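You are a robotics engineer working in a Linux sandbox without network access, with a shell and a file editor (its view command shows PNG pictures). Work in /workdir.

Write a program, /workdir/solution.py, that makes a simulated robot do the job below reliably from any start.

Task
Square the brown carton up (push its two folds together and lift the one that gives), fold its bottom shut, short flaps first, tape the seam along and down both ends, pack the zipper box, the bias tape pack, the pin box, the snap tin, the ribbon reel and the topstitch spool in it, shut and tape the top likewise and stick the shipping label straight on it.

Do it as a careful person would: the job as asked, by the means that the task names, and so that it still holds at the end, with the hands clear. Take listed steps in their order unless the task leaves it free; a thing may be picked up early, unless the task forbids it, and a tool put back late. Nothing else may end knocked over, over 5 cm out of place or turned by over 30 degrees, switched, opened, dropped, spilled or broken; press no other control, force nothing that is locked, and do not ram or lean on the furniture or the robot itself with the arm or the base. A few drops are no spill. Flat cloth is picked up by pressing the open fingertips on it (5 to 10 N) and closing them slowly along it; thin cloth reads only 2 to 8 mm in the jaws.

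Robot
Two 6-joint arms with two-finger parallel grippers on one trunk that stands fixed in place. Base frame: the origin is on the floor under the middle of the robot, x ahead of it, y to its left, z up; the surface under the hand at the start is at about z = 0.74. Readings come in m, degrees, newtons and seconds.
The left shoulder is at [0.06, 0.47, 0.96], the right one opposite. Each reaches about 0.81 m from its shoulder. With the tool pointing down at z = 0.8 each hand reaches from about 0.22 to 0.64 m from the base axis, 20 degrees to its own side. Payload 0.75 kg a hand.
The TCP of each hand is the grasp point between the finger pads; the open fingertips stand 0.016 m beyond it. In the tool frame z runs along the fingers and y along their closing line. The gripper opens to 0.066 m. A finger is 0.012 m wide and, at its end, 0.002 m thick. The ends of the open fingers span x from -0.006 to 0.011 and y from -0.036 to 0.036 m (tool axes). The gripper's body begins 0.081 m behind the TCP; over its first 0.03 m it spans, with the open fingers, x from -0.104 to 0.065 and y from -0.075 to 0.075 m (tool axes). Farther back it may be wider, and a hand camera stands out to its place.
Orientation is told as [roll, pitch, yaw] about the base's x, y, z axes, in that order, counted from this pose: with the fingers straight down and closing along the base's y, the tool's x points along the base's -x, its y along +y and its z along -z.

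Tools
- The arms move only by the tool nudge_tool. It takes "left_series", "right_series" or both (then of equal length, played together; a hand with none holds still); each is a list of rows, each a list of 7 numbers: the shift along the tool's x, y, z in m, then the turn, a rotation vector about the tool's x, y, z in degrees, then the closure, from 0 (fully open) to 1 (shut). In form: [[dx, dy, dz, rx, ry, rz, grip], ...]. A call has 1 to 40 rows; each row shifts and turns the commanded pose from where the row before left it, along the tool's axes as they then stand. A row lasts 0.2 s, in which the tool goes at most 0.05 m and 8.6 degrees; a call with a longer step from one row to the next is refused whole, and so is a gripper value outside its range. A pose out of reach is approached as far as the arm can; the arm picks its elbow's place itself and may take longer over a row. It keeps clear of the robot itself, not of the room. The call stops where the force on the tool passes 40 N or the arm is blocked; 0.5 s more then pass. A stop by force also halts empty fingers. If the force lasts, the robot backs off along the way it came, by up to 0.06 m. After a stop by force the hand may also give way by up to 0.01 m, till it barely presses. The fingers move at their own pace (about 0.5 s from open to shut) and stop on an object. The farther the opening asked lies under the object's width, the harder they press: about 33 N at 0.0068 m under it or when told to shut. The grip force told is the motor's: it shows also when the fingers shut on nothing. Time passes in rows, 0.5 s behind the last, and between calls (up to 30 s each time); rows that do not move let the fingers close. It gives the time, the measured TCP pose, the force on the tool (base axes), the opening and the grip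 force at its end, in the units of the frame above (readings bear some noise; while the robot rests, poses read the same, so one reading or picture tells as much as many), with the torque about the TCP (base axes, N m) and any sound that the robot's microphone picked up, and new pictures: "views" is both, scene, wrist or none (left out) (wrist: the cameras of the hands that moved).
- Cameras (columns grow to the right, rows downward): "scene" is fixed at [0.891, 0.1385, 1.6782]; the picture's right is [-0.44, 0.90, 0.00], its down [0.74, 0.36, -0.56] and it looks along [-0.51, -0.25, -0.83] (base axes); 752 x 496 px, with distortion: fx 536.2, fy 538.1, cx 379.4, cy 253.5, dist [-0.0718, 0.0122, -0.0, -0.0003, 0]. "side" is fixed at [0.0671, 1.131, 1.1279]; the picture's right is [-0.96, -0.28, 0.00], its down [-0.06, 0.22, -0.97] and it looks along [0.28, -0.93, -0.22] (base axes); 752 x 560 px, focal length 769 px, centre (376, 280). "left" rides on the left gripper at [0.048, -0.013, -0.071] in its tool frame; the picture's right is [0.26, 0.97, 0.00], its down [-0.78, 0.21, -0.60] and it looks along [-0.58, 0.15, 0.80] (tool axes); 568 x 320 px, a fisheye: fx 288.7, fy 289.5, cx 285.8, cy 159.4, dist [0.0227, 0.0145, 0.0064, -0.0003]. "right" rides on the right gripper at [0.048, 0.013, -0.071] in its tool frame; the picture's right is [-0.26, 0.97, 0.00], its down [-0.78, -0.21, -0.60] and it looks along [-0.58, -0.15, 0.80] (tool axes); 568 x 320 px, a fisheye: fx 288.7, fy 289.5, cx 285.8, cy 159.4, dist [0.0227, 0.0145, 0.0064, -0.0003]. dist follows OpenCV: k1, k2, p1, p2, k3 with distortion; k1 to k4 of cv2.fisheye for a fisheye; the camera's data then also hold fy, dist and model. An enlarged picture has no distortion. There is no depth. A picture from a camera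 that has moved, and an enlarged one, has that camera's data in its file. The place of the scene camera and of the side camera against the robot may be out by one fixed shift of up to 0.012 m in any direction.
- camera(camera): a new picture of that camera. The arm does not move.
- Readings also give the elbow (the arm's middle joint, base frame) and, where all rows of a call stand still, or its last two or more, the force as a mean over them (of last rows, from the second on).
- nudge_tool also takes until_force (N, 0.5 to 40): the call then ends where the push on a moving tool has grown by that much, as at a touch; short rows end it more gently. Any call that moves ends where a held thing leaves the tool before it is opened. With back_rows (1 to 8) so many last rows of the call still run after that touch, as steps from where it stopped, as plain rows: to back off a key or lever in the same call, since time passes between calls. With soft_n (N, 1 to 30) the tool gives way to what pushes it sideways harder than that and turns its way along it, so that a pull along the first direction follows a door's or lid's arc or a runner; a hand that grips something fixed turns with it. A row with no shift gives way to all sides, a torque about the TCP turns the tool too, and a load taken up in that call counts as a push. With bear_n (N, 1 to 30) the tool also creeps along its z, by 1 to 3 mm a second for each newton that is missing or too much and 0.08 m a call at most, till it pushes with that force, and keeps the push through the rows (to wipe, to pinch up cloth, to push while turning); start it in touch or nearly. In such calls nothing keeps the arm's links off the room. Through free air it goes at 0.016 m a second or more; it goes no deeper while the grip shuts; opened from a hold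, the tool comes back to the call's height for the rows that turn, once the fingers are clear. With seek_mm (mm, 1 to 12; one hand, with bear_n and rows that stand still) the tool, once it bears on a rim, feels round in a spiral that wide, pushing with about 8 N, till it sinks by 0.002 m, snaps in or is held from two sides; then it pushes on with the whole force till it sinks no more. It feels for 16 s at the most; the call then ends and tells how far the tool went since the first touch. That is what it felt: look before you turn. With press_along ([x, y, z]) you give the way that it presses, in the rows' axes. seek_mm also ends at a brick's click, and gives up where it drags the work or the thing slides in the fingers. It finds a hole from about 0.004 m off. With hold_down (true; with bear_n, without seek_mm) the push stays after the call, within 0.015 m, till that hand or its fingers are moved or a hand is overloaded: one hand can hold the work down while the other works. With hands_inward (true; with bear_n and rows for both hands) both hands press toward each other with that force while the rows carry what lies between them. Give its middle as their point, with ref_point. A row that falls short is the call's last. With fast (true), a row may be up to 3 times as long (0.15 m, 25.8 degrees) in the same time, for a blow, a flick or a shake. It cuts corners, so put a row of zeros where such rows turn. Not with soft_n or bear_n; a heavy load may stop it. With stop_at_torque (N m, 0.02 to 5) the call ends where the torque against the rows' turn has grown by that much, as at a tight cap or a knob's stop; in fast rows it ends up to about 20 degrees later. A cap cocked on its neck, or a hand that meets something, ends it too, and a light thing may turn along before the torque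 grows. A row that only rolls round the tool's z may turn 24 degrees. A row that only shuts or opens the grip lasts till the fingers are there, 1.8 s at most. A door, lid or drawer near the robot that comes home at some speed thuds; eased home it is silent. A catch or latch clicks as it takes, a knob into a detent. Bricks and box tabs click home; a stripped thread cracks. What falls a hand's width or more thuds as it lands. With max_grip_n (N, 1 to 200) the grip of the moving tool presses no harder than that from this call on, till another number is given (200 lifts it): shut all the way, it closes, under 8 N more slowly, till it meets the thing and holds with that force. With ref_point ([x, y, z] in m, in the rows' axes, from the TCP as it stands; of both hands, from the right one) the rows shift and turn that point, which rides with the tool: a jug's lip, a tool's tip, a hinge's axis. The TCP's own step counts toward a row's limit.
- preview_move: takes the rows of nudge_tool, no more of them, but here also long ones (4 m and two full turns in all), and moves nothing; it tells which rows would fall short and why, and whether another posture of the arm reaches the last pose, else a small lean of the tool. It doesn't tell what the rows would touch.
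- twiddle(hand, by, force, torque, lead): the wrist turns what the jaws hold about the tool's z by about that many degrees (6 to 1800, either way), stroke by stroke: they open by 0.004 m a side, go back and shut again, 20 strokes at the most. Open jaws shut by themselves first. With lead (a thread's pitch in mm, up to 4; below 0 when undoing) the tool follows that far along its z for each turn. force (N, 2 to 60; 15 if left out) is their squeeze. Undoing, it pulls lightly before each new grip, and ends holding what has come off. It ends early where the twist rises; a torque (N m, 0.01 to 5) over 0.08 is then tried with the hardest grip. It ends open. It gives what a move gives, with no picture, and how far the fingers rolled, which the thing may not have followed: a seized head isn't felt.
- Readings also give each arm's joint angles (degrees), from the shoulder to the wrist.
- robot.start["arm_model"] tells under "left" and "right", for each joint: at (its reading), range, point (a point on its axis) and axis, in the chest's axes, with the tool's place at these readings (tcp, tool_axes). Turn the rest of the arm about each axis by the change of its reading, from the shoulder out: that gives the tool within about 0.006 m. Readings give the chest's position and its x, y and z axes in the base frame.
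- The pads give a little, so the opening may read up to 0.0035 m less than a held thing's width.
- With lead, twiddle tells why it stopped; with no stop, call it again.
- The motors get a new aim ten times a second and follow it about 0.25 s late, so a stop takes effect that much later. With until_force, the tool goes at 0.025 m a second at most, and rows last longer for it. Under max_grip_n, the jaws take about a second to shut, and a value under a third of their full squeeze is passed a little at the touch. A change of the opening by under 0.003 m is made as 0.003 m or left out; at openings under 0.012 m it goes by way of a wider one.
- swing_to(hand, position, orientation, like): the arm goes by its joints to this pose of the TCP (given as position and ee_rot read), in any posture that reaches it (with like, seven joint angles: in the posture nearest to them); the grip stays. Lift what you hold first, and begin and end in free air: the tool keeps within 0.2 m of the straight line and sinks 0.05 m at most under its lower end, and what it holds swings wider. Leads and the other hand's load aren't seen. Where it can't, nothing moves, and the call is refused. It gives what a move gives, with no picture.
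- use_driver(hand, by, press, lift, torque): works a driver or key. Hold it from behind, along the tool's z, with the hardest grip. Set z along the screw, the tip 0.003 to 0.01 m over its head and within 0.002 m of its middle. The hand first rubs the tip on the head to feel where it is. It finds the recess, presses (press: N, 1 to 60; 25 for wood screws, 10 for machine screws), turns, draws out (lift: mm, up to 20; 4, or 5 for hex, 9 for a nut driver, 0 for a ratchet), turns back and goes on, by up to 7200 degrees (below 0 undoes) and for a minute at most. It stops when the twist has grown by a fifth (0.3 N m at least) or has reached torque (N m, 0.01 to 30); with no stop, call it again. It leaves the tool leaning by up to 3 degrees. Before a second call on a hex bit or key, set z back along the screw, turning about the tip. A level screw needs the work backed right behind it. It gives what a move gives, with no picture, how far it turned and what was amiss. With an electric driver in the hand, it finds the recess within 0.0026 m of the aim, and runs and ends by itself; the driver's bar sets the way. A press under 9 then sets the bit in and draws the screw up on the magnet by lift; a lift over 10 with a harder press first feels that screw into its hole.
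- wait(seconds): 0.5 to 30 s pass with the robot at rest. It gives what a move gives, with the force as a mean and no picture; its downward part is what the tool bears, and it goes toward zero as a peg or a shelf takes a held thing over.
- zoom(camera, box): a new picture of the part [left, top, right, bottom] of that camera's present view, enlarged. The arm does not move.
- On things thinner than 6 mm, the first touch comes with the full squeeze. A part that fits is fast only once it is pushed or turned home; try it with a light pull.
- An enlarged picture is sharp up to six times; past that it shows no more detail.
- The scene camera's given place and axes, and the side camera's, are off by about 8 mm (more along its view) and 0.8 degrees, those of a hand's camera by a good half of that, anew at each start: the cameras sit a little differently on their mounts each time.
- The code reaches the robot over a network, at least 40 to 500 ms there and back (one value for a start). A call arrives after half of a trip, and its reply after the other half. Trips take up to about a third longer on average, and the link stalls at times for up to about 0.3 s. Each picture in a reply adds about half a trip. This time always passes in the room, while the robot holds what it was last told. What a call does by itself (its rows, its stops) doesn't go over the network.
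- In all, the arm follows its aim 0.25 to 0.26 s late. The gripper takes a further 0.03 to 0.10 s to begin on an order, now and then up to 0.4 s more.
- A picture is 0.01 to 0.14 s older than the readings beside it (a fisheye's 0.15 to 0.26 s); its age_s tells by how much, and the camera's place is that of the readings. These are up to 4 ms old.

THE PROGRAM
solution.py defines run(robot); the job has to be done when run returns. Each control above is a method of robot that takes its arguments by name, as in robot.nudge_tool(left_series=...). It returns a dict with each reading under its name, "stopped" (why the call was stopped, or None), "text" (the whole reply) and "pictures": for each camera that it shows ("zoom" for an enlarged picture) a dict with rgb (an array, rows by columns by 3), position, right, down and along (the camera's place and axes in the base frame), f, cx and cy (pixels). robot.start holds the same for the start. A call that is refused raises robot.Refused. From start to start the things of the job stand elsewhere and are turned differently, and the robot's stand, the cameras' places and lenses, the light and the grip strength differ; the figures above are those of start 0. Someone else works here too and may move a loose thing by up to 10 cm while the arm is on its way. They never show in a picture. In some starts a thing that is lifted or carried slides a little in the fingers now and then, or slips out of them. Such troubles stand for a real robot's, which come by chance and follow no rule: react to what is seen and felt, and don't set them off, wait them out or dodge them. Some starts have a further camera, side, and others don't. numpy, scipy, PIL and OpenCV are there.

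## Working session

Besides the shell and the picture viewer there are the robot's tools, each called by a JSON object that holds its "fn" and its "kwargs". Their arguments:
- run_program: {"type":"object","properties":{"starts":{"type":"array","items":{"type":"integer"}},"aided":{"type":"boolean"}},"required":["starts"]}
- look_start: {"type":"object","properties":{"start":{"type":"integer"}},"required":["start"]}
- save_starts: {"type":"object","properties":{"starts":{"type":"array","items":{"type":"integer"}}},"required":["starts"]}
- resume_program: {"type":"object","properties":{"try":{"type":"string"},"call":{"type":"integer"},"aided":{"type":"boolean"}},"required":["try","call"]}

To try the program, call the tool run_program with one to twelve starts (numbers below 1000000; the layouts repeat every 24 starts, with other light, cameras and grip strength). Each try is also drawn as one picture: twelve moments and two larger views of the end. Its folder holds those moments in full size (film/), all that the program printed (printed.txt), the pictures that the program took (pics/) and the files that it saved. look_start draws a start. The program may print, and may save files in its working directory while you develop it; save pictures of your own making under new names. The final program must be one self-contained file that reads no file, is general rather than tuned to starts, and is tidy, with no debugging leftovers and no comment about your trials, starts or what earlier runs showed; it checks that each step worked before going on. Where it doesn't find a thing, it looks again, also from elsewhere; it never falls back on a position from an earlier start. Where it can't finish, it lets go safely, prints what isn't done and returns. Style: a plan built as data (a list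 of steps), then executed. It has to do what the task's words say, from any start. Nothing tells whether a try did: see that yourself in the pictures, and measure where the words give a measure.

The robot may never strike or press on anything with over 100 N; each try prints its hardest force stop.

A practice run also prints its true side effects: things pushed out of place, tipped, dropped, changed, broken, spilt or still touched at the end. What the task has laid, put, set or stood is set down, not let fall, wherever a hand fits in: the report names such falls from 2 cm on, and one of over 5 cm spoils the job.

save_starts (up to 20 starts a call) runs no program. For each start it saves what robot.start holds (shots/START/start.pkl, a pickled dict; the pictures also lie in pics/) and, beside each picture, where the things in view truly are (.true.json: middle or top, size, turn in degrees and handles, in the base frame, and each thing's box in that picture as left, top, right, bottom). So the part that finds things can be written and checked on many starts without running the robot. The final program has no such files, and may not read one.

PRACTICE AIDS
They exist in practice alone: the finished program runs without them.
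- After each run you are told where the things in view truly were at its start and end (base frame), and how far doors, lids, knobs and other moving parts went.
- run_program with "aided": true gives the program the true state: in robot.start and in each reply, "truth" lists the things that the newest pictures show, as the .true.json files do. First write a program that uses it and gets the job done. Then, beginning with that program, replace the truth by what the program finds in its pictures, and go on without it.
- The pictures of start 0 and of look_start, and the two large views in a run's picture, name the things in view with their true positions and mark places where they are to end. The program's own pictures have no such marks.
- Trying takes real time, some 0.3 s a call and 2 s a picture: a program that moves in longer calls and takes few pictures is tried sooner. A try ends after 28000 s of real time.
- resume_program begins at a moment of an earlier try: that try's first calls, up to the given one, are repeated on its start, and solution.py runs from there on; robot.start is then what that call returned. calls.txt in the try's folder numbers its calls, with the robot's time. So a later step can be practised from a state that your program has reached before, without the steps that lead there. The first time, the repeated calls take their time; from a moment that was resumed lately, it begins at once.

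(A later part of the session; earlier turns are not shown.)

```bash
cd /workdir; ls -la --time-style=full-iso runs/074_start13/log.txt runs/074_start13/s1*.pkl | head -4; for k in 0 2 ; do echo "#### $k"; W=170 dev/L 074_start$k ; done 2>&1 | head -220
```

```text
-rw-r--r-- 1 agent agent   14928 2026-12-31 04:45:57.139773032 +0000 runs/074_start13/log.txt
-rw-r--r-- 1 agent agent 2400283 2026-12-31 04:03:42.046066993 +0000 runs/074_start13/s12.pkl
-rw-r--r-- 1 agent agent 2401048 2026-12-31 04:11:17.054063107 +0000 runs/074_start13/s126.pkl
-rw-r--r-- 1 agent agent 2400484 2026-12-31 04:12:30.670023073 +0000 runs/074_start13/s139.pkl
#### 0
== survey [] call 0 t=0
   [10] flat 406,-165 -70 sh 3 q0.89/352 err 1,0,0 sh 2.0 tilt 0
   layout zip:-5,2,0 bia:-2,1,0 pin:-3,3,0 sna:-3,3,0 rib:-3,1,0 top:-5,3,0 tap:6,3,0 lab:-5,5,0
   [13] flat 405,-163 -70 sh 2 q0.88/264 err 0,2,0 sh 2.0 tilt 0
== clear_table [] call 13 t=19
   [16] bias tape pack 348,29,-88 moved 2,0,0 s0.84 err -1,1,1 z 740 tilt 0
   [18] bias tape pack 348,29,-88 moved 0,0,0 s0.89 err -1,1,1 z 740 tilt 0
      shut 0.0488
      put 0.0488
   [30] ribbon reel 292,121,5 moved 2,1,0 s0.61 err -1,1,0 z 740 tilt 0
   [32] ribbon reel 292,121,5 moved 0,0,0 s0.61 err -1,1,0 z 740 tilt 0
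      shut 0.0514
      put 0.0514
   [44] snap tin 445,74,87 moved 2,1,0 s0.83 err 0,3,0 z 740 tilt 0
   [46] snap tin 445,74,84 moved 0,0,0 s0.90 err 0,3,0 z 740 tilt 0
      shut 0.0529
      put 0.0529
   [58] pin box 406,159,4 moved 2,0,0 s0.84 err -1,3,0 z 740 tilt 0
   [60] pin box 406,159,4 moved 0,1,0 s0.85 err -1,3,0 z 740 tilt 0
      shut 0.0451
      put 0.0451
== line_up [] call 69 t=118
   [72] flat 405,-163 -70 sh 2 q0.88/263 err 0,2,0 sh 2.0 tilt 0
   [78] flat 479,-145 -89 sh 2 q0.90/269 err 0,3,0 sh 2.0 tilt 0
   [84] flat 484,-145 -104 sh 2 q0.91/267 err 1,3,0 sh 2.0 tilt 0
   [90] flat 504,-184 -109 sh 2 q0.91/273 err 2,2,0 sh 2.0 tilt 0
   [96] flat 496,-178 -105 sh 2 q0.90/274 err 1,3,1 sh 2.0 tilt 0
== square_up [] call 96 t=176
   [102] flat 499,-176 -106 sh 2 q0.90/272 err 1,2,0 sh 2.0 tilt 0
   [108] flat 495,-185 -106 sh 2 q0.90/272 err 1,2,0 sh 2.0 tilt 0
   [114] flat 497,-185 -107 sh 2 q0.90/271 err 1,2,0 sh 2.0 tilt 0
   [120] flat 495,-187 -107 sh 2 q0.89/271 err 2,1,0 sh 2.0 tilt 0
   [126] flat 508,-186 -107 sh 2 q0.90/276 err 1,1,0 sh 2.0 tilt 0
   [132] flat 495,-186 -107 sh 2 q0.89/265 err 1,2,1 sh 2.0 tilt 0
   [138] flat 508,-186 -107 sh 3 q0.91/277 err 2,1,0 sh 2.0 tilt 0
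   [144] flat 497,-186 -108 sh 3 q0.90/273 err 2,1,0 sh 2.0 tilt 0
   [150] flat 512,-184 -107 sh 3 q0.91/272 err 1,1,0 sh 2.0 tilt 0
   [166] floor -0.0018 height 0.007 landed 0.0097: l e=5,-10,28 F=-3,9,14 w=0.0 r e=-1,1,1 F=2,-1,-2 w=65.9   [166] T carton(505,-196,742 yaw -109.0 tilt 0)   bb=0 fb=0 l
Traceback (most recent call last):
  File "/workdir/dev/harness.py", line 38, in flat
    f,sh=Eyes.flat(s,*a); T=s.rig.T
         ~~~~~~~~~^^^^^^
  File "/workdir/dev/eyes.py", line 188, in flat
    self.accept(fit, 'the lying carton')
    ~~~~~~~~~~~^^^^^^^^^^^^^^^^^^^^^^^^^
  File "/workdir/dev/eyes.py", line 84, in accept
    raise Setback(f'{what} is not seen clearly')
core.Setback: the lying carton is not seen clearly
#### 2
== survey [] call 0 t=0
   [10] flat 460,-215 -72 sh 2 q0.88/483 err 5,1,0 sh 2.0 tilt 0
   layout zip:-4,0,0 bia:-1,2,0 pin:0,0,0 sna:-3,4,0 rib:0,3,0 top:-2,2,0 tap:8,3,0 lab:-2,5,0
   [13] flat 456,-214 -71 sh 2 q0.90/266 err 1,2,1 sh 2.0 tilt 0
== clear_table [] call 13 t=18
   [16] bias tape pack 377,45,70 moved 1,-2,0 s0.83 err 0,0,0 z 740 tilt 0
   [18] bias tape pack 378,44,71 moved 0,0,0 s0.86 err 1,-1,1 z 740 tilt 0
      shut 0.0485
      put 0.0485
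   [30] pin box 293,11,83 moved 2,-3,0 s0.81 err 2,-2,1 z 740 tilt 0
   [32] pin box 293,11,83 moved 0,0,0 s0.83 err 2,-2,1 z 740 tilt 0
      shut 0.0446
      put 0.0446
   [44] ribbon reel 481,67,-20 moved 1,-1,0 s0.65 err 1,2,0 z 740 tilt 0
   [46] ribbon reel 480,67,-21 moved 0,0,0 s0.42 err 0,2,0 z 740 tilt 0
      shut 0.0527
      put 0.0527
   [58] zipper box 329,225,-78 moved 3,-3,0 s0.84 err -1,-2,1 z 740 tilt 0
   [60] zipper box 329,225,-78 moved 0,0,0 s0.86 err -1,-2,1 z 740 tilt 0
      shut 0.0428
      put 0.0428
== line_up [] call 69 t=114
   [72] flat 456,-214 -71 sh 2 q0.89/262 err 1,2,1 sh 2.0 tilt 0
   [78] flat 537,-198 -89 sh 2 q0.88/289 err 3,3,0 sh 2.0 tilt 0
   [84] flat 545,-198 -104 sh 2 q0.88/283 err 4,2,0 sh 2.0 tilt 0
   [90] flat 494,-185 -100 sh 2 q0.88/281 err 4,2,0 sh 2.0 tilt 0
== square_up [] call 90 t=156
   [96] flat 496,-185 -100 sh 2 q0.87/286 err 4,2,1 sh 2.0 tilt 0
   NOTE 99 left hand out of reach, approached as far as the arm can: row 4 (row 4: the arm would meet the robot's body; short by 0.004 m and 0.0 degrees)
   NOTE 100 left hand out of reach, approached as far as the arm can: row 1 (row 1: the arm would meet the robot's body; short by 0.003 m and 0.0 degrees)
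   [106] floor 0.0108 height 0.007 landed -0.0030: l e=1,-3,15 F=-3,-3,12 w=0.0 r e=-1,0,-2 F=0,1,1 w=65.8   [106] T carton(494,-190,742 yaw -101.0 tilt 0)   bb=0 fb=0 lb
   [110] flat 497,-187 -100 sh 2 q0.87/281 err 4,2,1 sh 2.0 tilt 0
   [116] flat 505,-189 -105 sh 2 q0.87/280 err 5,2,1 sh 2.0 tilt 0
   [122] flat 498,-188 -105 sh 2 q0.88/285 err 5,2,0 sh 2.0 tilt 0
   [128] flat 499,-186 -104 sh 2 q0.88/285 err 4,2,0 sh 2.0 tilt 0
   [134] flat 495,-187 -104 sh 2 q0.87/282 err 4,1,1 sh 2.0 tilt 0
   NOTE 139 left hand out of reach, approached as far as the arm can: row 1 (row 1: the arm would meet the robot's body; short by 0.003 m and 0.0 degrees)
   NOTE 141 left hand out of reach, approached as far as the arm can: row 1 (row 1: the arm would meet the robot's body; short by 0.006 m and 0.0 degrees)
   NOTE 142 left hand out of reach, approached as far as the arm can: row 1 (row 1: the arm would meet the robot's body; short by 0.005 m and 0.0 degrees)
   [145] floor 0.0068 height 0.005 landed 0.0013: l e=2,-8,19 F=-4,8,12 w=0.0 r e=-1,0,-1 F=0,0,1 w=65.8   [145] T carton(497,-197,742 yaw -105.0 tilt 0)   bb=0 fb=0 lb=0
   [152] lifted: l e=6,-9,26 F=-8,18,20 w=0.0 r e=4,-16,-6 F=5,-17,-8 w=66.0   [152] T carton(500,-194,766 yaw -104.0 tilt 8)  bb=0 fb=-1 lb=1 lw=2 rb=0 rw=2
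   [159] flat 501,-187 -104 sh 2 q0.87/284 err 5,2,0 sh 2.0 tilt 0
   [165] flat 497,-185 -104 sh 2 q0.88/281 err 4,2,0 sh 2.0 tilt 0
   NOTE 170 left hand out of reach, approached as far as the arm can: row 1 (row 1: the arm would meet the robot's body; short by 0.003 m and 0.0 degrees)
   [174] floor 0.0065 height 0.009 landed 0.0016: l e=5,-8,20 F=-3,8,13 w=0.0 r e=-1,0,-1 F=-1,0,1 w=65.8   [174] T carton(498,-195,742 yaw -105.0 tilt 0)   bb=0 fb=0 lb=
   [181] lifted: l e=11,-8,28 F=-7,19,22 w=0.0 r e=3,-12,-6 F=5,-13,-10 w=66.0   [181] T carton(502,-190,751 yaw -104.0 tilt 4)  bb=0 fb=0 lb=0 lw=2 rb=0 rw=2
   [188] flat 500,-179 -103 sh 2 q0.86/279 err 4,2,1 sh 2.0 tilt 0
   [194] flat 503,-189 -105 sh 2 q0.87/285 err 5,2,0 sh 2.0 tilt 0
   [200] flat 496,-185 -104 sh 2 q0.87/283 err 5,2,1 sh 2.0 tilt 0
   NOTE 208 left hand out of reach, approached as far as the arm can: row 1 (row 1: the arm would meet the robot's body; short by 0.005 m and 0.0 degrees)
   [212] floor 0.0051 height 0.007 landed 0.0029: l e=4,-8,21 F=-3,7,11 w=0.0 r e=-2,0,-2 F=0,0,2 w=65.8   [212] T carton(498,-197,742 yaw -105.0 tilt 0)  bb=0 fb=0 lb=0 
   [219] lifted: l e=11,-9,29 F=-8,18,22 w=0.0 r e=1,-12,-7 F=5,-11,-10 w=66.0   [219] T carton(503,-190,754 yaw -105.0 tilt 4)  bb=0 fb=-1 lb=1 lw=2 rb=0 rw=2
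   [226] flat 503,-183 -104 sh 3 q0.87/283 err 5,1,1 sh 2.0 tilt 0
   [232] flat 500,-185 -105 sh 2 q0.87/283 err 5,1,0 sh 2.0 tilt 0
   [238] flat 501,-188 -105 sh 2 q0.87/285 err 6,2,1 sh 2.0 tilt 0
   [244] flat 493,-186 -105 sh 2 q0.87/282 err 6,1,0 sh 2.0 tilt 0
   NOTE 247 left hand out of reach, approached as far as the arm can: row 4 (row 4: the arm would meet the robot's body; short by 0.005 m and 0.0 degrees)
   [254] floor 0.0099 height 0.004 landed -0.0020: l e=4,-5,16 F=-4,9,12 w=0.0 r e=-1,0,-1 F=-1,-1,2 w=65.8   [254] T carton(492,-194,742 yaw -105.0 tilt 0)  bb=0 fb=0 lb
   [258] flat 496,-189 -105 sh 2 q0.87/285 err 6,2,1 sh 2.0 tilt 0
   NOTE 262 left hand out of reach, approached as far as the arm can: row 1 (row 1: the arm would meet the robot's body; short by 0.003 m and 0.0 degrees)
   NOTE 263 left hand out of reach, approached as far as the arm can: row 1 (row 1: the arm would meet the robot's body; short by 0.003 m and 0.0 degrees)
   [269] floor 0.0072 height 0.01 landed 0.0010: l e=3,-9,19 F=-4,7,12 w=0.0 r e=-1,0,-1 F=1,1,2 w=65.8   [269] T carton(497,-202,742 yaw -107.0 tilt 0)  bb=0 fb=0 lb=0 l
   [276] lifted: l e=9,-10,27 F=-7,16,22 w=0.0 r e=3,-13,-4 F=5,-14,-10 w=66.0   [276] T carton(501,-194,766 yaw -106.0 tilt 8)  bb=0 fb=-1 lb=1 lw=2 rb=0 rw=2
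   [283] flat 501,-189 -106 sh 2 q0.87/285 err 5,1,1 sh 2.0 tilt 0
   [289] flat 500,-185 -106 sh 2 q0.87/284 err 5,1,1 sh 2.0 tilt 0
   [295] flat 496,-188 -106 sh 2 q0.87/285 err 5,1,1 sh 2.0 tilt 0
   [301] flat 498,-185 -106 sh 3 q0.87/284 err 5,1,0 sh 2.0 tilt 0
   [307] flat 494,-187 -105 sh 2 q0.88/284 err 5,1,1 sh 2.0 tilt 0
Traceback (most recent call last):
  File "/workdir/dev/harness.py", line 93, in drive_
    try: getattr(j,name)(*args); break
         ~~~~~~~~~~~~~~~^^^^^^^
  File "/workdir/dev/job.py", line 446, in square_up
    raise Setback('the carton is not squared up')
core.Setback: the carton is not squared up
== survey [] call 0 t=0
   [9] flat 432,-118 -82 sh 2 q0.90/464 err 0,0,0 sh 2.0 tilt 0
   layout zip:1,2,0 bia:1,-1,0 pin:1,-1,0 sna:1,1,0 rib:1,1,0 top:1,0,0 tap:-1,-2,0 lab:0,-1,0
   [12] flat 430,-119 -82 sh 2 q0.88/271 err -2,-1,0 sh 2.0 tilt 0
== clear_table [] call 12 t=18
   [15] snap tin 300,80,81 moved 1,-1,0 s0.81 err 2,0,0 z 740 tilt 0
   [17] snap tin 300,80,86 moved 0,0,0 s0.80 err 2,0,0 z 740 tilt 0
      shut 0.0529
      put 0.0529
   [29] pin box 389,77,-76 moved 0,-1,0 s0.82 err 1,-2,-1 z 740 tilt 0
   [31] pin box 389,78,-76 moved 0,0,0 s0.85 err 1,-1,-1 z 740 tilt 0
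      shut 0.0448
      put 0.0448
   [43] topstitch spool 511,90,-12 moved 0,-1,0 s0.59 err 1,-1,0 z 740 tilt 0
   [45] topstitch spool 510,90,-11 moved 0,0,0 s0.53 err 0,-1,0 z 740 tilt 0
      shut 0.0392
      put 0.0392
== line_up [] call 54 t=87
   [57] flat 431,-119 -82 sh 2 q0.87/276 err -1,-1,0 sh 2.0 tilt 0
   [63] flat 517,-122 -95 sh 2 q0.89/304 err -1,-1,0 sh 2.0 tilt 0
   [69] flat 516,-122 -102 sh 3 q0.89/287 err -1,-1,-1 sh 2.0 tilt 0
   [75] flat 496,-149 -103 sh 3 q0.88/290 err -1,-1,0 sh 2.0 tilt 0
== square_up [] call 75 t=130
   [81] flat 498,-146 -103 sh 3 q0.88/288 err -1,-1,-1 sh 2.0 tilt 0
   [92] floor -0.0008 height 0.007 landed 0.0025: l e=4,-7,21 F=-5,8,14 w=0.0 r e=-1,0,-2 F=-1,-1,0 w=65.9   [92] T carton(518,-157,742 yaw -105.0 tilt 0)   bb=0 fb=0 lb=
   [99] lifted: l e=6,-8,21 F=-4,7,14 w=0.0 r e=-1,-3,-4 F=3,-3,-4 w=65.9   [99] T carton(520,-157,742 yaw -104.0 tilt 0)  bb=0 fb=0 lb=0 lw=15 rb=0 rw=15
   [102] far: l e=14,-4,21 F=1,5,11 w=0.0 r e=9,-4,16 F=-10,-13,17 w=65.3   [102] T carton(535,-137,742 yaw -99.0 tilt 0)  bb=0 bt=0 fb=0 rb=2 rt=0 rw=135
   [109] flat 533,-139 -99 sh 74 q0.89/365 err -1,-2,0 sh 73.6 tilt 0
== stand_up [] call 109 t=189
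   [114] flaps: l e=0,0,0 F=-1,5,2 w=65.9 r e=0,0,0 F=1,0,1 w=65.9   [114] T carton(534,-137,742 yaw -99.0 tilt 0)  bb=0 fb=0 lb=0 lw=73 rb=1 rw=73
   [117] pinched: l e=1,0,0 F=0,3,0 w=2.4 r e=1,1,1 F=2,2,0 w=3.2   [117] T carton(531,-170,743 yaw -99.0 tilt 1)  bb=0 fb=1 lb=1 lw=92 rb=-1 rw=92
== fold_short_flaps [] call 122 t=216
   [125] carton 427,-139,-45 sh 87 fl 1,18,0,-6 q0.84/493 err 0,-1,-1 sh 87 fl 1,18,0,-5 
   [129] short 20: l e=-1,2,-1 F=-5,9,0 w=0.0 r e=3,-5,0 F=3,-2,-2 w=0.0   [129] T carton(370,-204,876 yaw -44.0 tilt 90)  bb=0 fb=1 lb=10 lw=85 rb=30 rw=85
   [131] short 45: l e=-2,0,4 F=-7,9,3 w=0.0 r e=6,-9,3 F=-1,-6,2 w=0.0   [131] T carton(370,-206,876 yaw -44.0 tilt 90)  bb=-2 fb=0 lb=33 lw=85 rb=49 rw=85
   [136] carton 433,-143,-45 sh 88 fl -1,56,-2,56 q0.85/480 err 0,-2,-1 sh 88 fl -2,56,-2,58 
== crease_short_flaps [] call 136 t=252
   STOP 140 stopped in row 7 (right hand): the held thing left the tool; the commanded pose is now the measured one
   [142] shut: l e=-1,2,-1 F=1,-1,1 w=65.9 r e=1,0,9 F=2,1,-2 w=18.4   [142] T carton(374,-209,877 yaw -42.0 tilt 90)  bb=0 bt=1 fb=-1 rb=152 rt=0 rw=87
   [148] shut: l e=-1,2,-2 F=0,0,0 w=65.9 r e=0,2,3 F=-2,-3,2 w=18.6   [148] T carton(365,-201,876 yaw -42.0 tilt 90)  bb=0 bt=1 fb=-1 lb=154 lt=0 lw=87
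   [153] carton 420,-134,-43 sh 88 fl -1,87,0,91 q0.85/465 err 1,-2,-1 sh 88 fl -1,88,0,91 
== fold_long_flaps [] call 153 t=286
   [159] pinched: l e=3,3,-1 F=-6,5,-1 w=0.0 r e=1,1,2 F=2,2,1 w=2.4   [159] T carton(369,-204,876 yaw -46.0 tilt 90)  bb=0 fb=0 lb=84 lw=87 rb=88 rw=87
   [168] both held: l e=21,5,31 F=7,2,17 w=0.0 r e=4,3,20 F=-5,-3,17 w=0.0   [168] T carton(366,-211,876 yaw -46.0 tilt 90)  bb=90 fb=90 lb=90 lw=88 rb=90 rw=88
   [170] carton 432,-155,-46 sh 90 fl 89,90,89,90 q0.96/129 err 2,-2,0 sh 88 fl 90,90,90,90 
   [176] carton 427,-157,-47 sh 88 fl 90,90,89,90 q0.92/329 err 0,-1,-1 sh 88 fl 90,90,90,90 
== take_gun [] call 176 t=326
   [178] tape gun 455,-549,10 moved 0,-1,0 s0.70
   [183] over gun: l e=8,-3,28 F=-1,5,16 w=65.6 r e=0,0,0 F=1,1,2 w=65.6   [183] T carton(363,-214,876 yaw -46.0 tilt 90)   bb=90 fb=90 lb=90 lw=88 rb=90
== tape_seam [] call 188 t=358
   [191] hover: read 113,1,31 true 109,14,26 carton -1,1,136 1
   NOTE 194 heard: rip
   [196] dab 0.000 -0.022 lag 0.018: read 128,-1,-34 true 136,6,-55 carton -1,1,136 1
   NOTE 200 heard: rip
   [201] dab -0.005 -0.007 lag 0.013: read 128,-1,-18 true 135,9,-38 carton -1,1,136 1
   [206] dab -0.005 0.008 lag 0.013: read 128,-1,-4 true 136,9,-25 carton -1,1,136 1
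   NOTE 210 heard: rip
   [211] dab -0.005 0.020 lag 0.013: read 128,0,8 true 135,9,-12 carton -1,1,136 1
   NOTE 213 heard: rip, rip, rip
   NOTE 214 heard: rip
   [217] half: read 31,4,15 true 35,-10,11 carton -1,0,136 1
   NOTE 220 heard: snap
   [221] end: read -119,1,6 true -110,-9,12 carton -2,8,136 1
   [225] dab 0.000 0.024 lag -0.001: read -93,1,16 true -89,-9,16 carton -2,8,136 1
   [227] dab 0.012 0.024 lag -0.000: read -82,1,16 true -78,-8,14 carton -2,8,136 1
   NOTE 229 heard: rip
   [232] dab 0.012 0.012 lag -0.001: read -81,3,11 true -76,-9,12 carton -2,8,136 1
   [234] dab 0.012 0.012 lag -0.001: read -81,3,11 true -76,-9,12 carton -2,8,136 1
   NOTE 235 heard: snap, rip
   [239] dab 0.012 0.000 lag -0.002: read -80,2,1 true -69,-9,12 carton -2,8,136 1
   [241] dab 0.012 0.000 lag -0.002: read -80,2,1 true -69,-9,12 carton -2,8,136 1
   NOTE 242 heard: rip
   [246] dab 0.012 -0.016 lag -0.002: read -80,2,-13 true -59,-10,13 carton -2,8,136 1
   [248] dab 0.012 -0.016 lag -0.003: read -79,3,-13 true -59,-10,13 carton -2,8,136 1
   NOTE 249 heard: rip
   [253] dab 0.012 -0.032 lag -0.004: read -78,2,-26 true -50,-11,13 carton -2,8,136 1
   [255] dab 0.012 -0.032 lag -0.004: read -78,2,-26 true -50,-11,13 carton -2,8,136 1
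   NOTE 257 heard: rip, snap
== return_gun [] call 258 t=446
   [266] tape gun 464,-547,10 moved 9,1,0 s0.71 err 0,-2,0 z 740 tilt 0
== check_tape [] call 266 t=475
   [269] carton 432,-153,-47 sh 88 fl 89,90,89,90 q0.82/391 err 1,-2,-1 sh 88 fl 90,91,90,90 
      tape [ 0.9  0.9  0.9 -0.  -0.  -0.  -0.   1.   1.   0.9  1.   1. ] legs [0.3 0.3 0.3 0.2 0.2 0.1 0. ] [ 0.2  0.   0.  -0.  -0.   0.   0. ]
== turn_over [] call 271 t=486
   [274] carton 432,-152,-47 sh 88 fl 89,90,89,90 q0.82/374 err 1,-2,-1 sh 88 fl 90,91,90,90 
   [279] before: l e=0,0,0 F=-3,3,2 w=50.0 r e=1,1,-2 F=8,1,-2 w=0.0   [279] T carton(364,-206,876 yaw -45.0 tilt 90)  bt=0 lt=0 lw=88 rb=90 rt=0 rw=88
   [282] in: l e=-3,2,-6 F=-5,7,1 w=50.0 r e=6,-6,0 F=10,-2,-1 w=0.0   [282] T carton(354,-218,876 yaw -45.0 tilt 81)  bt=0 lt=27 lw=88 rb=90 rt=4 rw=88
   [284] pinch: l e=-1,2,-6 F=-4,6,0 w=2.7 r e=6,-6,0 F=9,-2,0 w=0.0   [284] T carton(357,-207,888 yaw -47.0 tilt 85)  bt=2 lt=26 lw=88 rb=90 rt=4 rw=88
   [292] carton 401,-208,-54 sh 87 fl 89,90,89,90 q0.92/216 err -1,0,-1 sh 88 fl 90,90,90,90 
   [297] pinch: l e=0,-1,-1 F=-3,3,0 w=2.4 r e=0,0,3 F=1,1,0 w=65.9   [297] T carton(366,-231,743 yaw -53.0 tilt 1)  bb=90 bt=0 ft=0 lb=90 lt=10 lw=88
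   [299] down: l e=0,-1,3 F=-3,9,2 w=2.4 r e=-1,0,4 F=-1,0,-1 w=65.9   [299] T carton(496,-87,793 yaw -47.0 tilt 90)  bb=90 bt=0 ft=0 lb=90 lt=10 lw=88
== centre_carton [] call 301 t=551
   [304] carton 435,-150,-48 sh 92 fl 0,1,0,9 q0.85/406 err 2,-2,-1 sh 92 fl 0,1,1,9 
== spread_flaps [(0, 2), -90] call 304 t=556
   [311] carton 434,-150,-48 sh 92 fl -47,1,-46,9 q0.92/405 err 0,-1,-1 sh 92 fl -48,1,-47,9 
```

```bash
cd /workdir; f(){ cat runs/$1/log.txt | sed -n "/== ${2:-}/,/== ${3:-zzz}/p" | sed 's/gun([^)]*)//; s/(the readings are.*//' | cut -c1-${W:-200}; }; echo "### 0"; f 074_start0 square_up | grep -v "\] flat" | head -3; echo "### 6"; f 074_start6 clear_table | grep -v "shut\|put" | head -70
```

```text
### 0
== square_up [] call 96 t=176
   [166] floor -0.0018 height 0.007 landed 0.0097: l e=5,-10,28 F=-3,9,14 w=0.0 r e=-1,1,1 F=2,-1,-2 w=65.9   [166] T carton(505,-196,742 yaw -109.0 tilt 0)   bb=0 fb=0 lb=0 lt=0 lw=2
Traceback (most recent call last):
### 6
== clear_table [] call 13 t=19
   [16] topstitch spool 367,21,48 moved 1,-3,0 s0.52 err 3,-4,0 z 740 tilt 0
   [18] topstitch spool 407,62,-77 moved 40,40,0 s0.54 err -4,-12,0 z 740 tilt 0
   [21] topstitch spool 413,70,-76 moved 6,8,0 s0.58 err 2,-4,0 z 740 tilt 0
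   [23] topstitch spool 414,69,-75 moved 1,0,0 s0.53 err 3,-5,0 z 740 tilt 0
   [35] zipper box 310,152,-80 moved 1,-4,0 s0.86 err 3,-5,-1 z 740 tilt 0
   [37] zipper box 311,152,-80 moved 0,0,0 s0.84 err 4,-5,-1 z 740 tilt 0
   [49] bias tape pack 449,-10,-88 moved 2,-5,0 s0.84 err 2,-7,0 z 740 tilt 0
   [51] bias tape pack 450,-10,-89 moved 0,0,0 s0.82 err 3,-7,-1 z 740 tilt 0
   [63] pin box 342,-86,74 moved 0,-6,0 s0.81 err 1,-7,-1 z 740 tilt 0
   [65] pin box 342,-86,74 moved 1,0,0 s0.84 err 1,-7,-1 z 740 tilt 0
   STOP 72 stopped in row 1 (left hand): the held thing left the tool; the commanded pose is now the measured one
   [77] ribbon reel 589,-82,-71 moved 0,2,0 s0.67 err 1,-2,0 z 740 tilt 0
   [79] ribbon reel 587,-81,-73 moved -2,0,0 s0.57 err -1,-1,0 z 740 tilt 0
   [91] ribbon reel 336,66,63 moved 1,-3,0 s0.57 err 2,-4,0 z 740 tilt 0
   [93] ribbon reel 337,66,63 moved 1,0,0 s0.58 err 3,-4,0 z 740 tilt 0
== line_up [] call 102 t=176
   [105] flat 528,-275 -104 sh 2 q0.87/293 err 1,-4,0 sh 2.0 tilt 0
   [111] flat 535,-278 -112 sh 2 q0.88/306 err 1,-5,-1 sh 2.0 tilt 0
   [117] flat 491,-225 -112 sh 2 q0.87/301 err 1,-4,-1 sh 2.0 tilt 0
   [123] flat 483,-219 -112 sh 2 q0.86/291 err 1,-4,-1 sh 2.0 tilt 0
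== square_up [] call 123 t=221
   [129] flat 486,-217 -112 sh 2 q0.86/299 err 2,-5,0 sh 2.0 tilt 0
   [141] floor 0.0033 height 0.007 landed 0.0103: l e=6,-11,28 F=-4,8,12 w=0.0 r e=-2,0,-2 F=0,0,1 w=65.9   [141] T carton(490,-220,742 yaw -112.0 tilt 0)  bb=0 fb=0 ft=0 lb=0 lt=0 lw=2
   [145] flat 491,-224 -113 sh 2 q0.87/295 err 2,-4,-1 sh 2.0 tilt 0
   [151] flat 482,-216 -112 sh 2 q0.87/297 err 1,-5,-1 sh 2.0 tilt 0
   [161] floor 0.0040 height 0.005 landed 0.0023: l e=3,-8,20 F=-4,8,12 w=0.0 r e=-1,1,-1 F=-1,1,1 w=65.9   [161] T carton(497,-235,742 yaw -116.0 tilt 0)  bb=0 bt=0 fb=0 lb=0 lt=0 lw=2
   [168] lifted: l e=3,-8,17 F=-3,3,10 w=0.0 r e=-3,-1,-1 F=2,-2,-3 w=65.9   [168] T carton(506,-226,752 yaw -117.0 tilt 5)   bb=0 bt=0 fb=0 lb=0 lw=4
   [171] far: l e=3,-8,17 F=-2,3,9 w=0.0 r e=1,-9,-2 F=-10,-16,7 w=65.9   [171] T carton(571,-69,761 yaw -113.0 tilt 9)  bb=0 bt=0 fb=0 rb=0 rt=0 rw=31
   [178] flat 572,-80 -114 sh 3 q0.90/291 err 3,-7,-1 sh 2.8 tilt 0
   [184] flat 490,-222 -123 sh 3 q0.88/282 err 2,-6,-1 sh 2.0 tilt 0
   [190] flat 522,-230 -119 sh 2 q0.89/305 err 1,-6,0 sh 2.0 tilt 0
   [196] flat 501,-211 -110 sh 3 q0.87/297 err 2,-5,-1 sh 2.0 tilt 0
   [202] flat 484,-216 -111 sh 2 q0.87/304 err 1,-5,-1 sh 2.0 tilt 0
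   [213] floor 0.0032 height 0.009 landed 0.0095: l e=6,-11,28 F=-3,8,13 w=0.0 r e=-1,0,-1 F=0,0,2 w=65.9   [213] T carton(493,-226,742 yaw -111.0 tilt 0)  bb=0 fb=0 ft=0 lb=0 lt=0 lw=2
Traceback (most recent call last):
  File "/workdir/dev/harness.py", line 38, in flat
    f,sh=Eyes.flat(s,*a); T=s.rig.T
         ~~~~~~~~~^^^^^^
  File "/workdir/dev/eyes.py", line 188, in flat
    self.accept(fit, 'the lying carton')
    ~~~~~~~~~~~^^^^^^^^^^^^^^^^^^^^^^^^^
  File "/workdir/dev/eyes.py", line 84, in accept
    raise Setback(f'{what} is not seen clearly')
core.Setback: the lying carton is not seen clearly
```

```bash
cd /workdir; f(){ cat runs/$1/log.txt | sed -n "/== ${2:-}/,/== ${3:-zzz}/p" | sed 's/gun([^)]*)//; s/(the readings are.*//' | cut -c1-${W:-180}; }; echo "### 9"; f 074_start9 line_up | head -120
```

```text
### 9
== line_up [] call 96 t=170
   [99] flat 363,-216 -87 sh 2 q0.87/273 err 3,-1,0 sh 2.0 tilt 0
   [105] flat 424,-208 -78 sh 2 q0.89/303 err 1,-2,0 sh 2.0 tilt 0
   [111] flat 530,-191 -72 sh 2 q0.90/308 err 2,-3,0 sh 2.0 tilt 0
   [117] flat 541,-202 -95 sh 3 q0.90/286 err 2,-2,0 sh 2.0 tilt 0
   [123] flat 491,-160 -90 sh 3 q0.90/285 err 1,-2,0 sh 2.0 tilt 0
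   [129] flat 501,-166 -98 sh 3 q0.90/289 err 1,-2,0 sh 2.0 tilt 0
== square_up [] call 129 t=242
   [135] flat 503,-164 -98 sh 3 q0.89/286 err 1,-2,0 sh 2.0 tilt 0
   [149] floor -0.0012 height 0.007 landed 0.0028: l e=0,-6,21 F=-3,-1,13 w=0.0 r e=-1,0,-2 F=0,-1,1 w=65.6   [149] T carton(518,-172,742 yaw -101.0 tilt 0)   bb=0 bt=-1 fb=0 lb=0 
   [157] lifted: l e=1,-5,20 F=-3,2,14 w=0.0 r e=1,-1,-3 F=2,-5,-4 w=65.9   [157] T carton(519,-172,742 yaw -101.0 tilt 0)   bb=0 bt=-1 fb=0 lb=0 lw=16
   [160] far: l e=12,1,20 F=2,3,15 w=0.0 r e=11,-7,19 F=-11,-17,21 w=65.1   [160] T carton(532,-158,742 yaw -98.0 tilt 0)  bb=0 bt=-1 fb=0 rb=0 rt=0 rw=135
   [167] flat 519,-163 -98 sh 73 q0.91/357 err 0,-4,-1 sh 72.0 tilt 0
== stand_up [] call 167 t=309
   [172] flaps: l e=0,0,0 F=-1,6,2 w=65.9 r e=0,0,0 F=0,1,2 w=65.6   [172] T carton(519,-159,742 yaw -97.0 tilt 0)  bb=0 fb=0 lb=0 lw=72 rb=0 rw=72
   [175] pinched: l e=2,1,-1 F=-3,8,3 w=2.4 r e=2,2,4 F=0,-2,7 w=3.5   [175] T carton(527,-196,744 yaw -101.0 tilt 2)  bb=0 fb=2 lb=3 lw=90 rb=-3 rw=90
== fold_short_flaps [] call 180 t=338
   [183] carton 430,-138,-46 sh 89 fl 0,17,0,-6 q0.81/498 err 1,-2,0 sh 89 fl 0,17,0,-6 
   [187] short 20: l e=1,2,0 F=-4,7,0 w=0.0 r e=3,-5,1 F=2,-2,-4 w=0.0   [187] T carton(372,-203,876 yaw -46.0 tilt 90)  bb=0 fb=0 lb=8 lw=86 rb=30 rw=86
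   [189] short 45: l e=0,0,3 F=-6,9,1 w=0.0 r e=5,-8,2 F=0,-5,1 w=0.0   [189] T carton(371,-204,876 yaw -46.0 tilt 90)  bb=-1 fb=0 lb=32 lw=85 rb=50 rw=85
   [194] carton 435,-144,-46 sh 88 fl -1,55,-2,56 q0.83/481 err 2,-3,0 sh 88 fl -2,55,-1,58 
== crease_short_flaps [] call 194 t=376
   STOP 198 stopped in row 8 (right hand): the held thing left the tool; the commanded pose is now the measured one
   STOP 199 stopped in row 5 (right hand): the held thing left the tool; the commanded pose is now the measured one
   [201] shut: l e=-1,2,-2 F=0,0,1 w=65.9 r e=1,0,8 F=0,-1,4 w=18.4   [201] T carton(369,-213,876 yaw -43.0 tilt 90)  bb=0 bt=0 fb=-1 rb=151 rt=0 rw=86
   [207] shut: l e=-1,2,-2 F=0,0,0 w=65.9 r e=1,1,1 F=-3,-2,4 w=18.6   [207] T carton(363,-206,876 yaw -43.0 tilt 90)  bb=0 bt=0 fb=-1 lb=156 lt=0 lw=87
   [212] carton 419,-140,-43 sh 88 fl -1,89,-2,90 q0.83/465 err 2,-3,0 sh 88 fl -1,89,-1,91 
== fold_long_flaps [] call 212 t=414
   [218] pinched: l e=2,2,-3 F=-5,6,-2 w=0.0 r e=-1,1,1 F=-4,-1,1 w=2.4   [218] T carton(367,-202,877 yaw -46.0 tilt 90)  bb=0 fb=0 lb=86 lw=87 rb=89 rw=87
   [227] both held: l e=15,1,30 F=3,4,17 w=0.0 r e=2,3,18 F=-3,-2,15 w=0.0   [227] T carton(370,-208,876 yaw -46.0 tilt 90)  bb=90 fb=90 lb=90 lw=87 rb=90 rw=87
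   [229] carton 436,-152,-47 sh 90 fl 89,90,89,90 q0.94/91 err 1,-2,-1 sh 88 fl 90,90,90,90 
   [235] carton 432,-157,-47 sh 88 fl 90,90,89,90 q0.95/293 err 1,-2,-1 sh 88 fl 90,90,90,90 
== take_gun [] call 235 t=457
   [237] tape gun 453,-650,10 moved -3,0,0 s0.70
   [242] over gun: l e=7,-5,28 F=0,2,17 w=65.6 r e=0,0,0 F=0,0,2 w=65.9   [242] T carton(366,-213,876 yaw -46.0 tilt 90)   bb=90 fb=90 lb=90 lw=87 rb=90
== tape_seam [] call 247 t=493
   [250] hover: read 111,1,30 true 110,5,31 carton -2,0,136 1
   NOTE 253 heard: rip
   NOTE 254 heard: rip
   [255] dab 0.000 -0.022 lag 0.019: read 129,-3,-35 true 135,2,-42 carton -2,0,136 1
   NOTE 258 heard: rip
   [260] dab -0.006 -0.007 lag 0.013: read 129,-3,-22 true 135,0,-29 carton -2,0,136 1
   NOTE 263 heard: rip
   [265] dab -0.006 0.008 lag 0.013: read 129,-3,-6 true 135,3,-14 carton -2,0,136 1
   NOTE 268 heard: rip
   [270] dab -0.006 0.020 lag 0.006: read 122,-2,16 true 126,3,9 carton -2,0,136 1
   [272] dab 0.001 0.020 lag 0.005: read 114,-1,17 true 117,2,11 carton -2,0,136 1
   NOTE 274 heard: rip, rip, rip
   [278] half: read 25,0,10 true 21,-13,12 carton -2,0,136 1
   NOTE 281 heard: snap
   [282] end: read -124,-2,1 true -116,-16,14 carton -3,4,136 1
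   [286] dab 0.000 0.024 lag 0.003: read -97,-2,15 true -97,-10,16 carton -3,4,136 1
   [288] dab 0.010 0.024 lag 0.003: read -87,-2,15 true -87,-10,16 carton -3,4,136 1
   NOTE 290 heard: rip
   [293] dab 0.012 0.012 lag 0.020: read -102,-1,4 true -117,-12,-7 carton 19,9,136 4
   [298] dab 0.005 0.000 lag 0.015: read -104,-3,-10 true -119,-14,-22 carton 19,9,136 4
   [303] dab 0.003 -0.016 lag 0.013: read -105,-2,-27 true -119,-13,-38 carton 19,9,136 4
   [308] dab 0.002 -0.032 lag 0.013: read -104,-2,-44 true -119,-13,-55 carton 19,9,136 4
   NOTE 310 heard: snap
== return_gun [] call 311 t=582
   [319] tape gun 452,-649,11 moved -1,1,0 s0.70 err -3,-4,0 z 740 tilt 0
== check_tape [] call 319 t=612
   [322] carton 453,-169,-44 sh 88 fl 90,90,89,90 q0.81/371 err 1,-4,-1 sh 88 fl 90,90,90,90 
      tape [ 0.7 -0.  -0.  -0.  -0.   0.   0.   0.9  0.9  0.9  0.9  1. ] legs [0.3 0.3 0.3 0.3 0.3 0.  0. ] [ 1.   0.8  0.  -0.   0.  -0.   0. ]
== turn_over [] call 324 t=623
   [327] carton 454,-169,-44 sh 88 fl 89,90,89,90 q0.82/353 err 2,-5,-1 sh 88 fl 90,90,90,90 
   [332] before: l e=0,0,0 F=-3,3,2 w=50.0 r e=-2,0,-4 F=11,2,-2 w=0.0   [332] T carton(386,-223,876 yaw -42.0 tilt 90)  bt=1 lt=0 lw=87 rb=90 rt=0 rw=87
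   [335] in: l e=-2,2,-6 F=-5,6,0 w=50.0 r e=1,-6,-3 F=11,-1,0 w=0.0   [335] T carton(376,-233,875 yaw -43.0 tilt 81)  bt=1 lt=30 lw=87 rb=90 rt=3 rw=87
   [337] pinch: l e=0,2,-6 F=-4,5,1 w=3.2 r e=1,-5,-2 F=10,-2,1 w=0.0   [337] T carton(376,-228,878 yaw -44.0 tilt 82)  bt=2 lt=27 lw=87 rb=90 rt=5 rw=87
Traceback (most recent call last):
  File "/workdir/dev/core.py", line 233, in move
    self.add_rows(rows, {side: self.arms[side].command(*between(starts[side], ends[side], step / count))
                               ~~~~~~~~~~~~~~~~~~~~~~~^^^^^^^^^^^^^^^^^^^^^^^^^^^^^^^^^^^^^^^^^^^^^^^^^^
  File "/workdir/dev/core.py", line 182, in command
    q = self.solve(p, R, self.goal_q)
  File "/workdir/dev/core.py", line 178, in solve
    raise Setback(f'the {self.side} arm does not reach {np.round(p, 3)}')
core.Setback: the right arm does not reach [ 0.633 -0.266  0.989]
```

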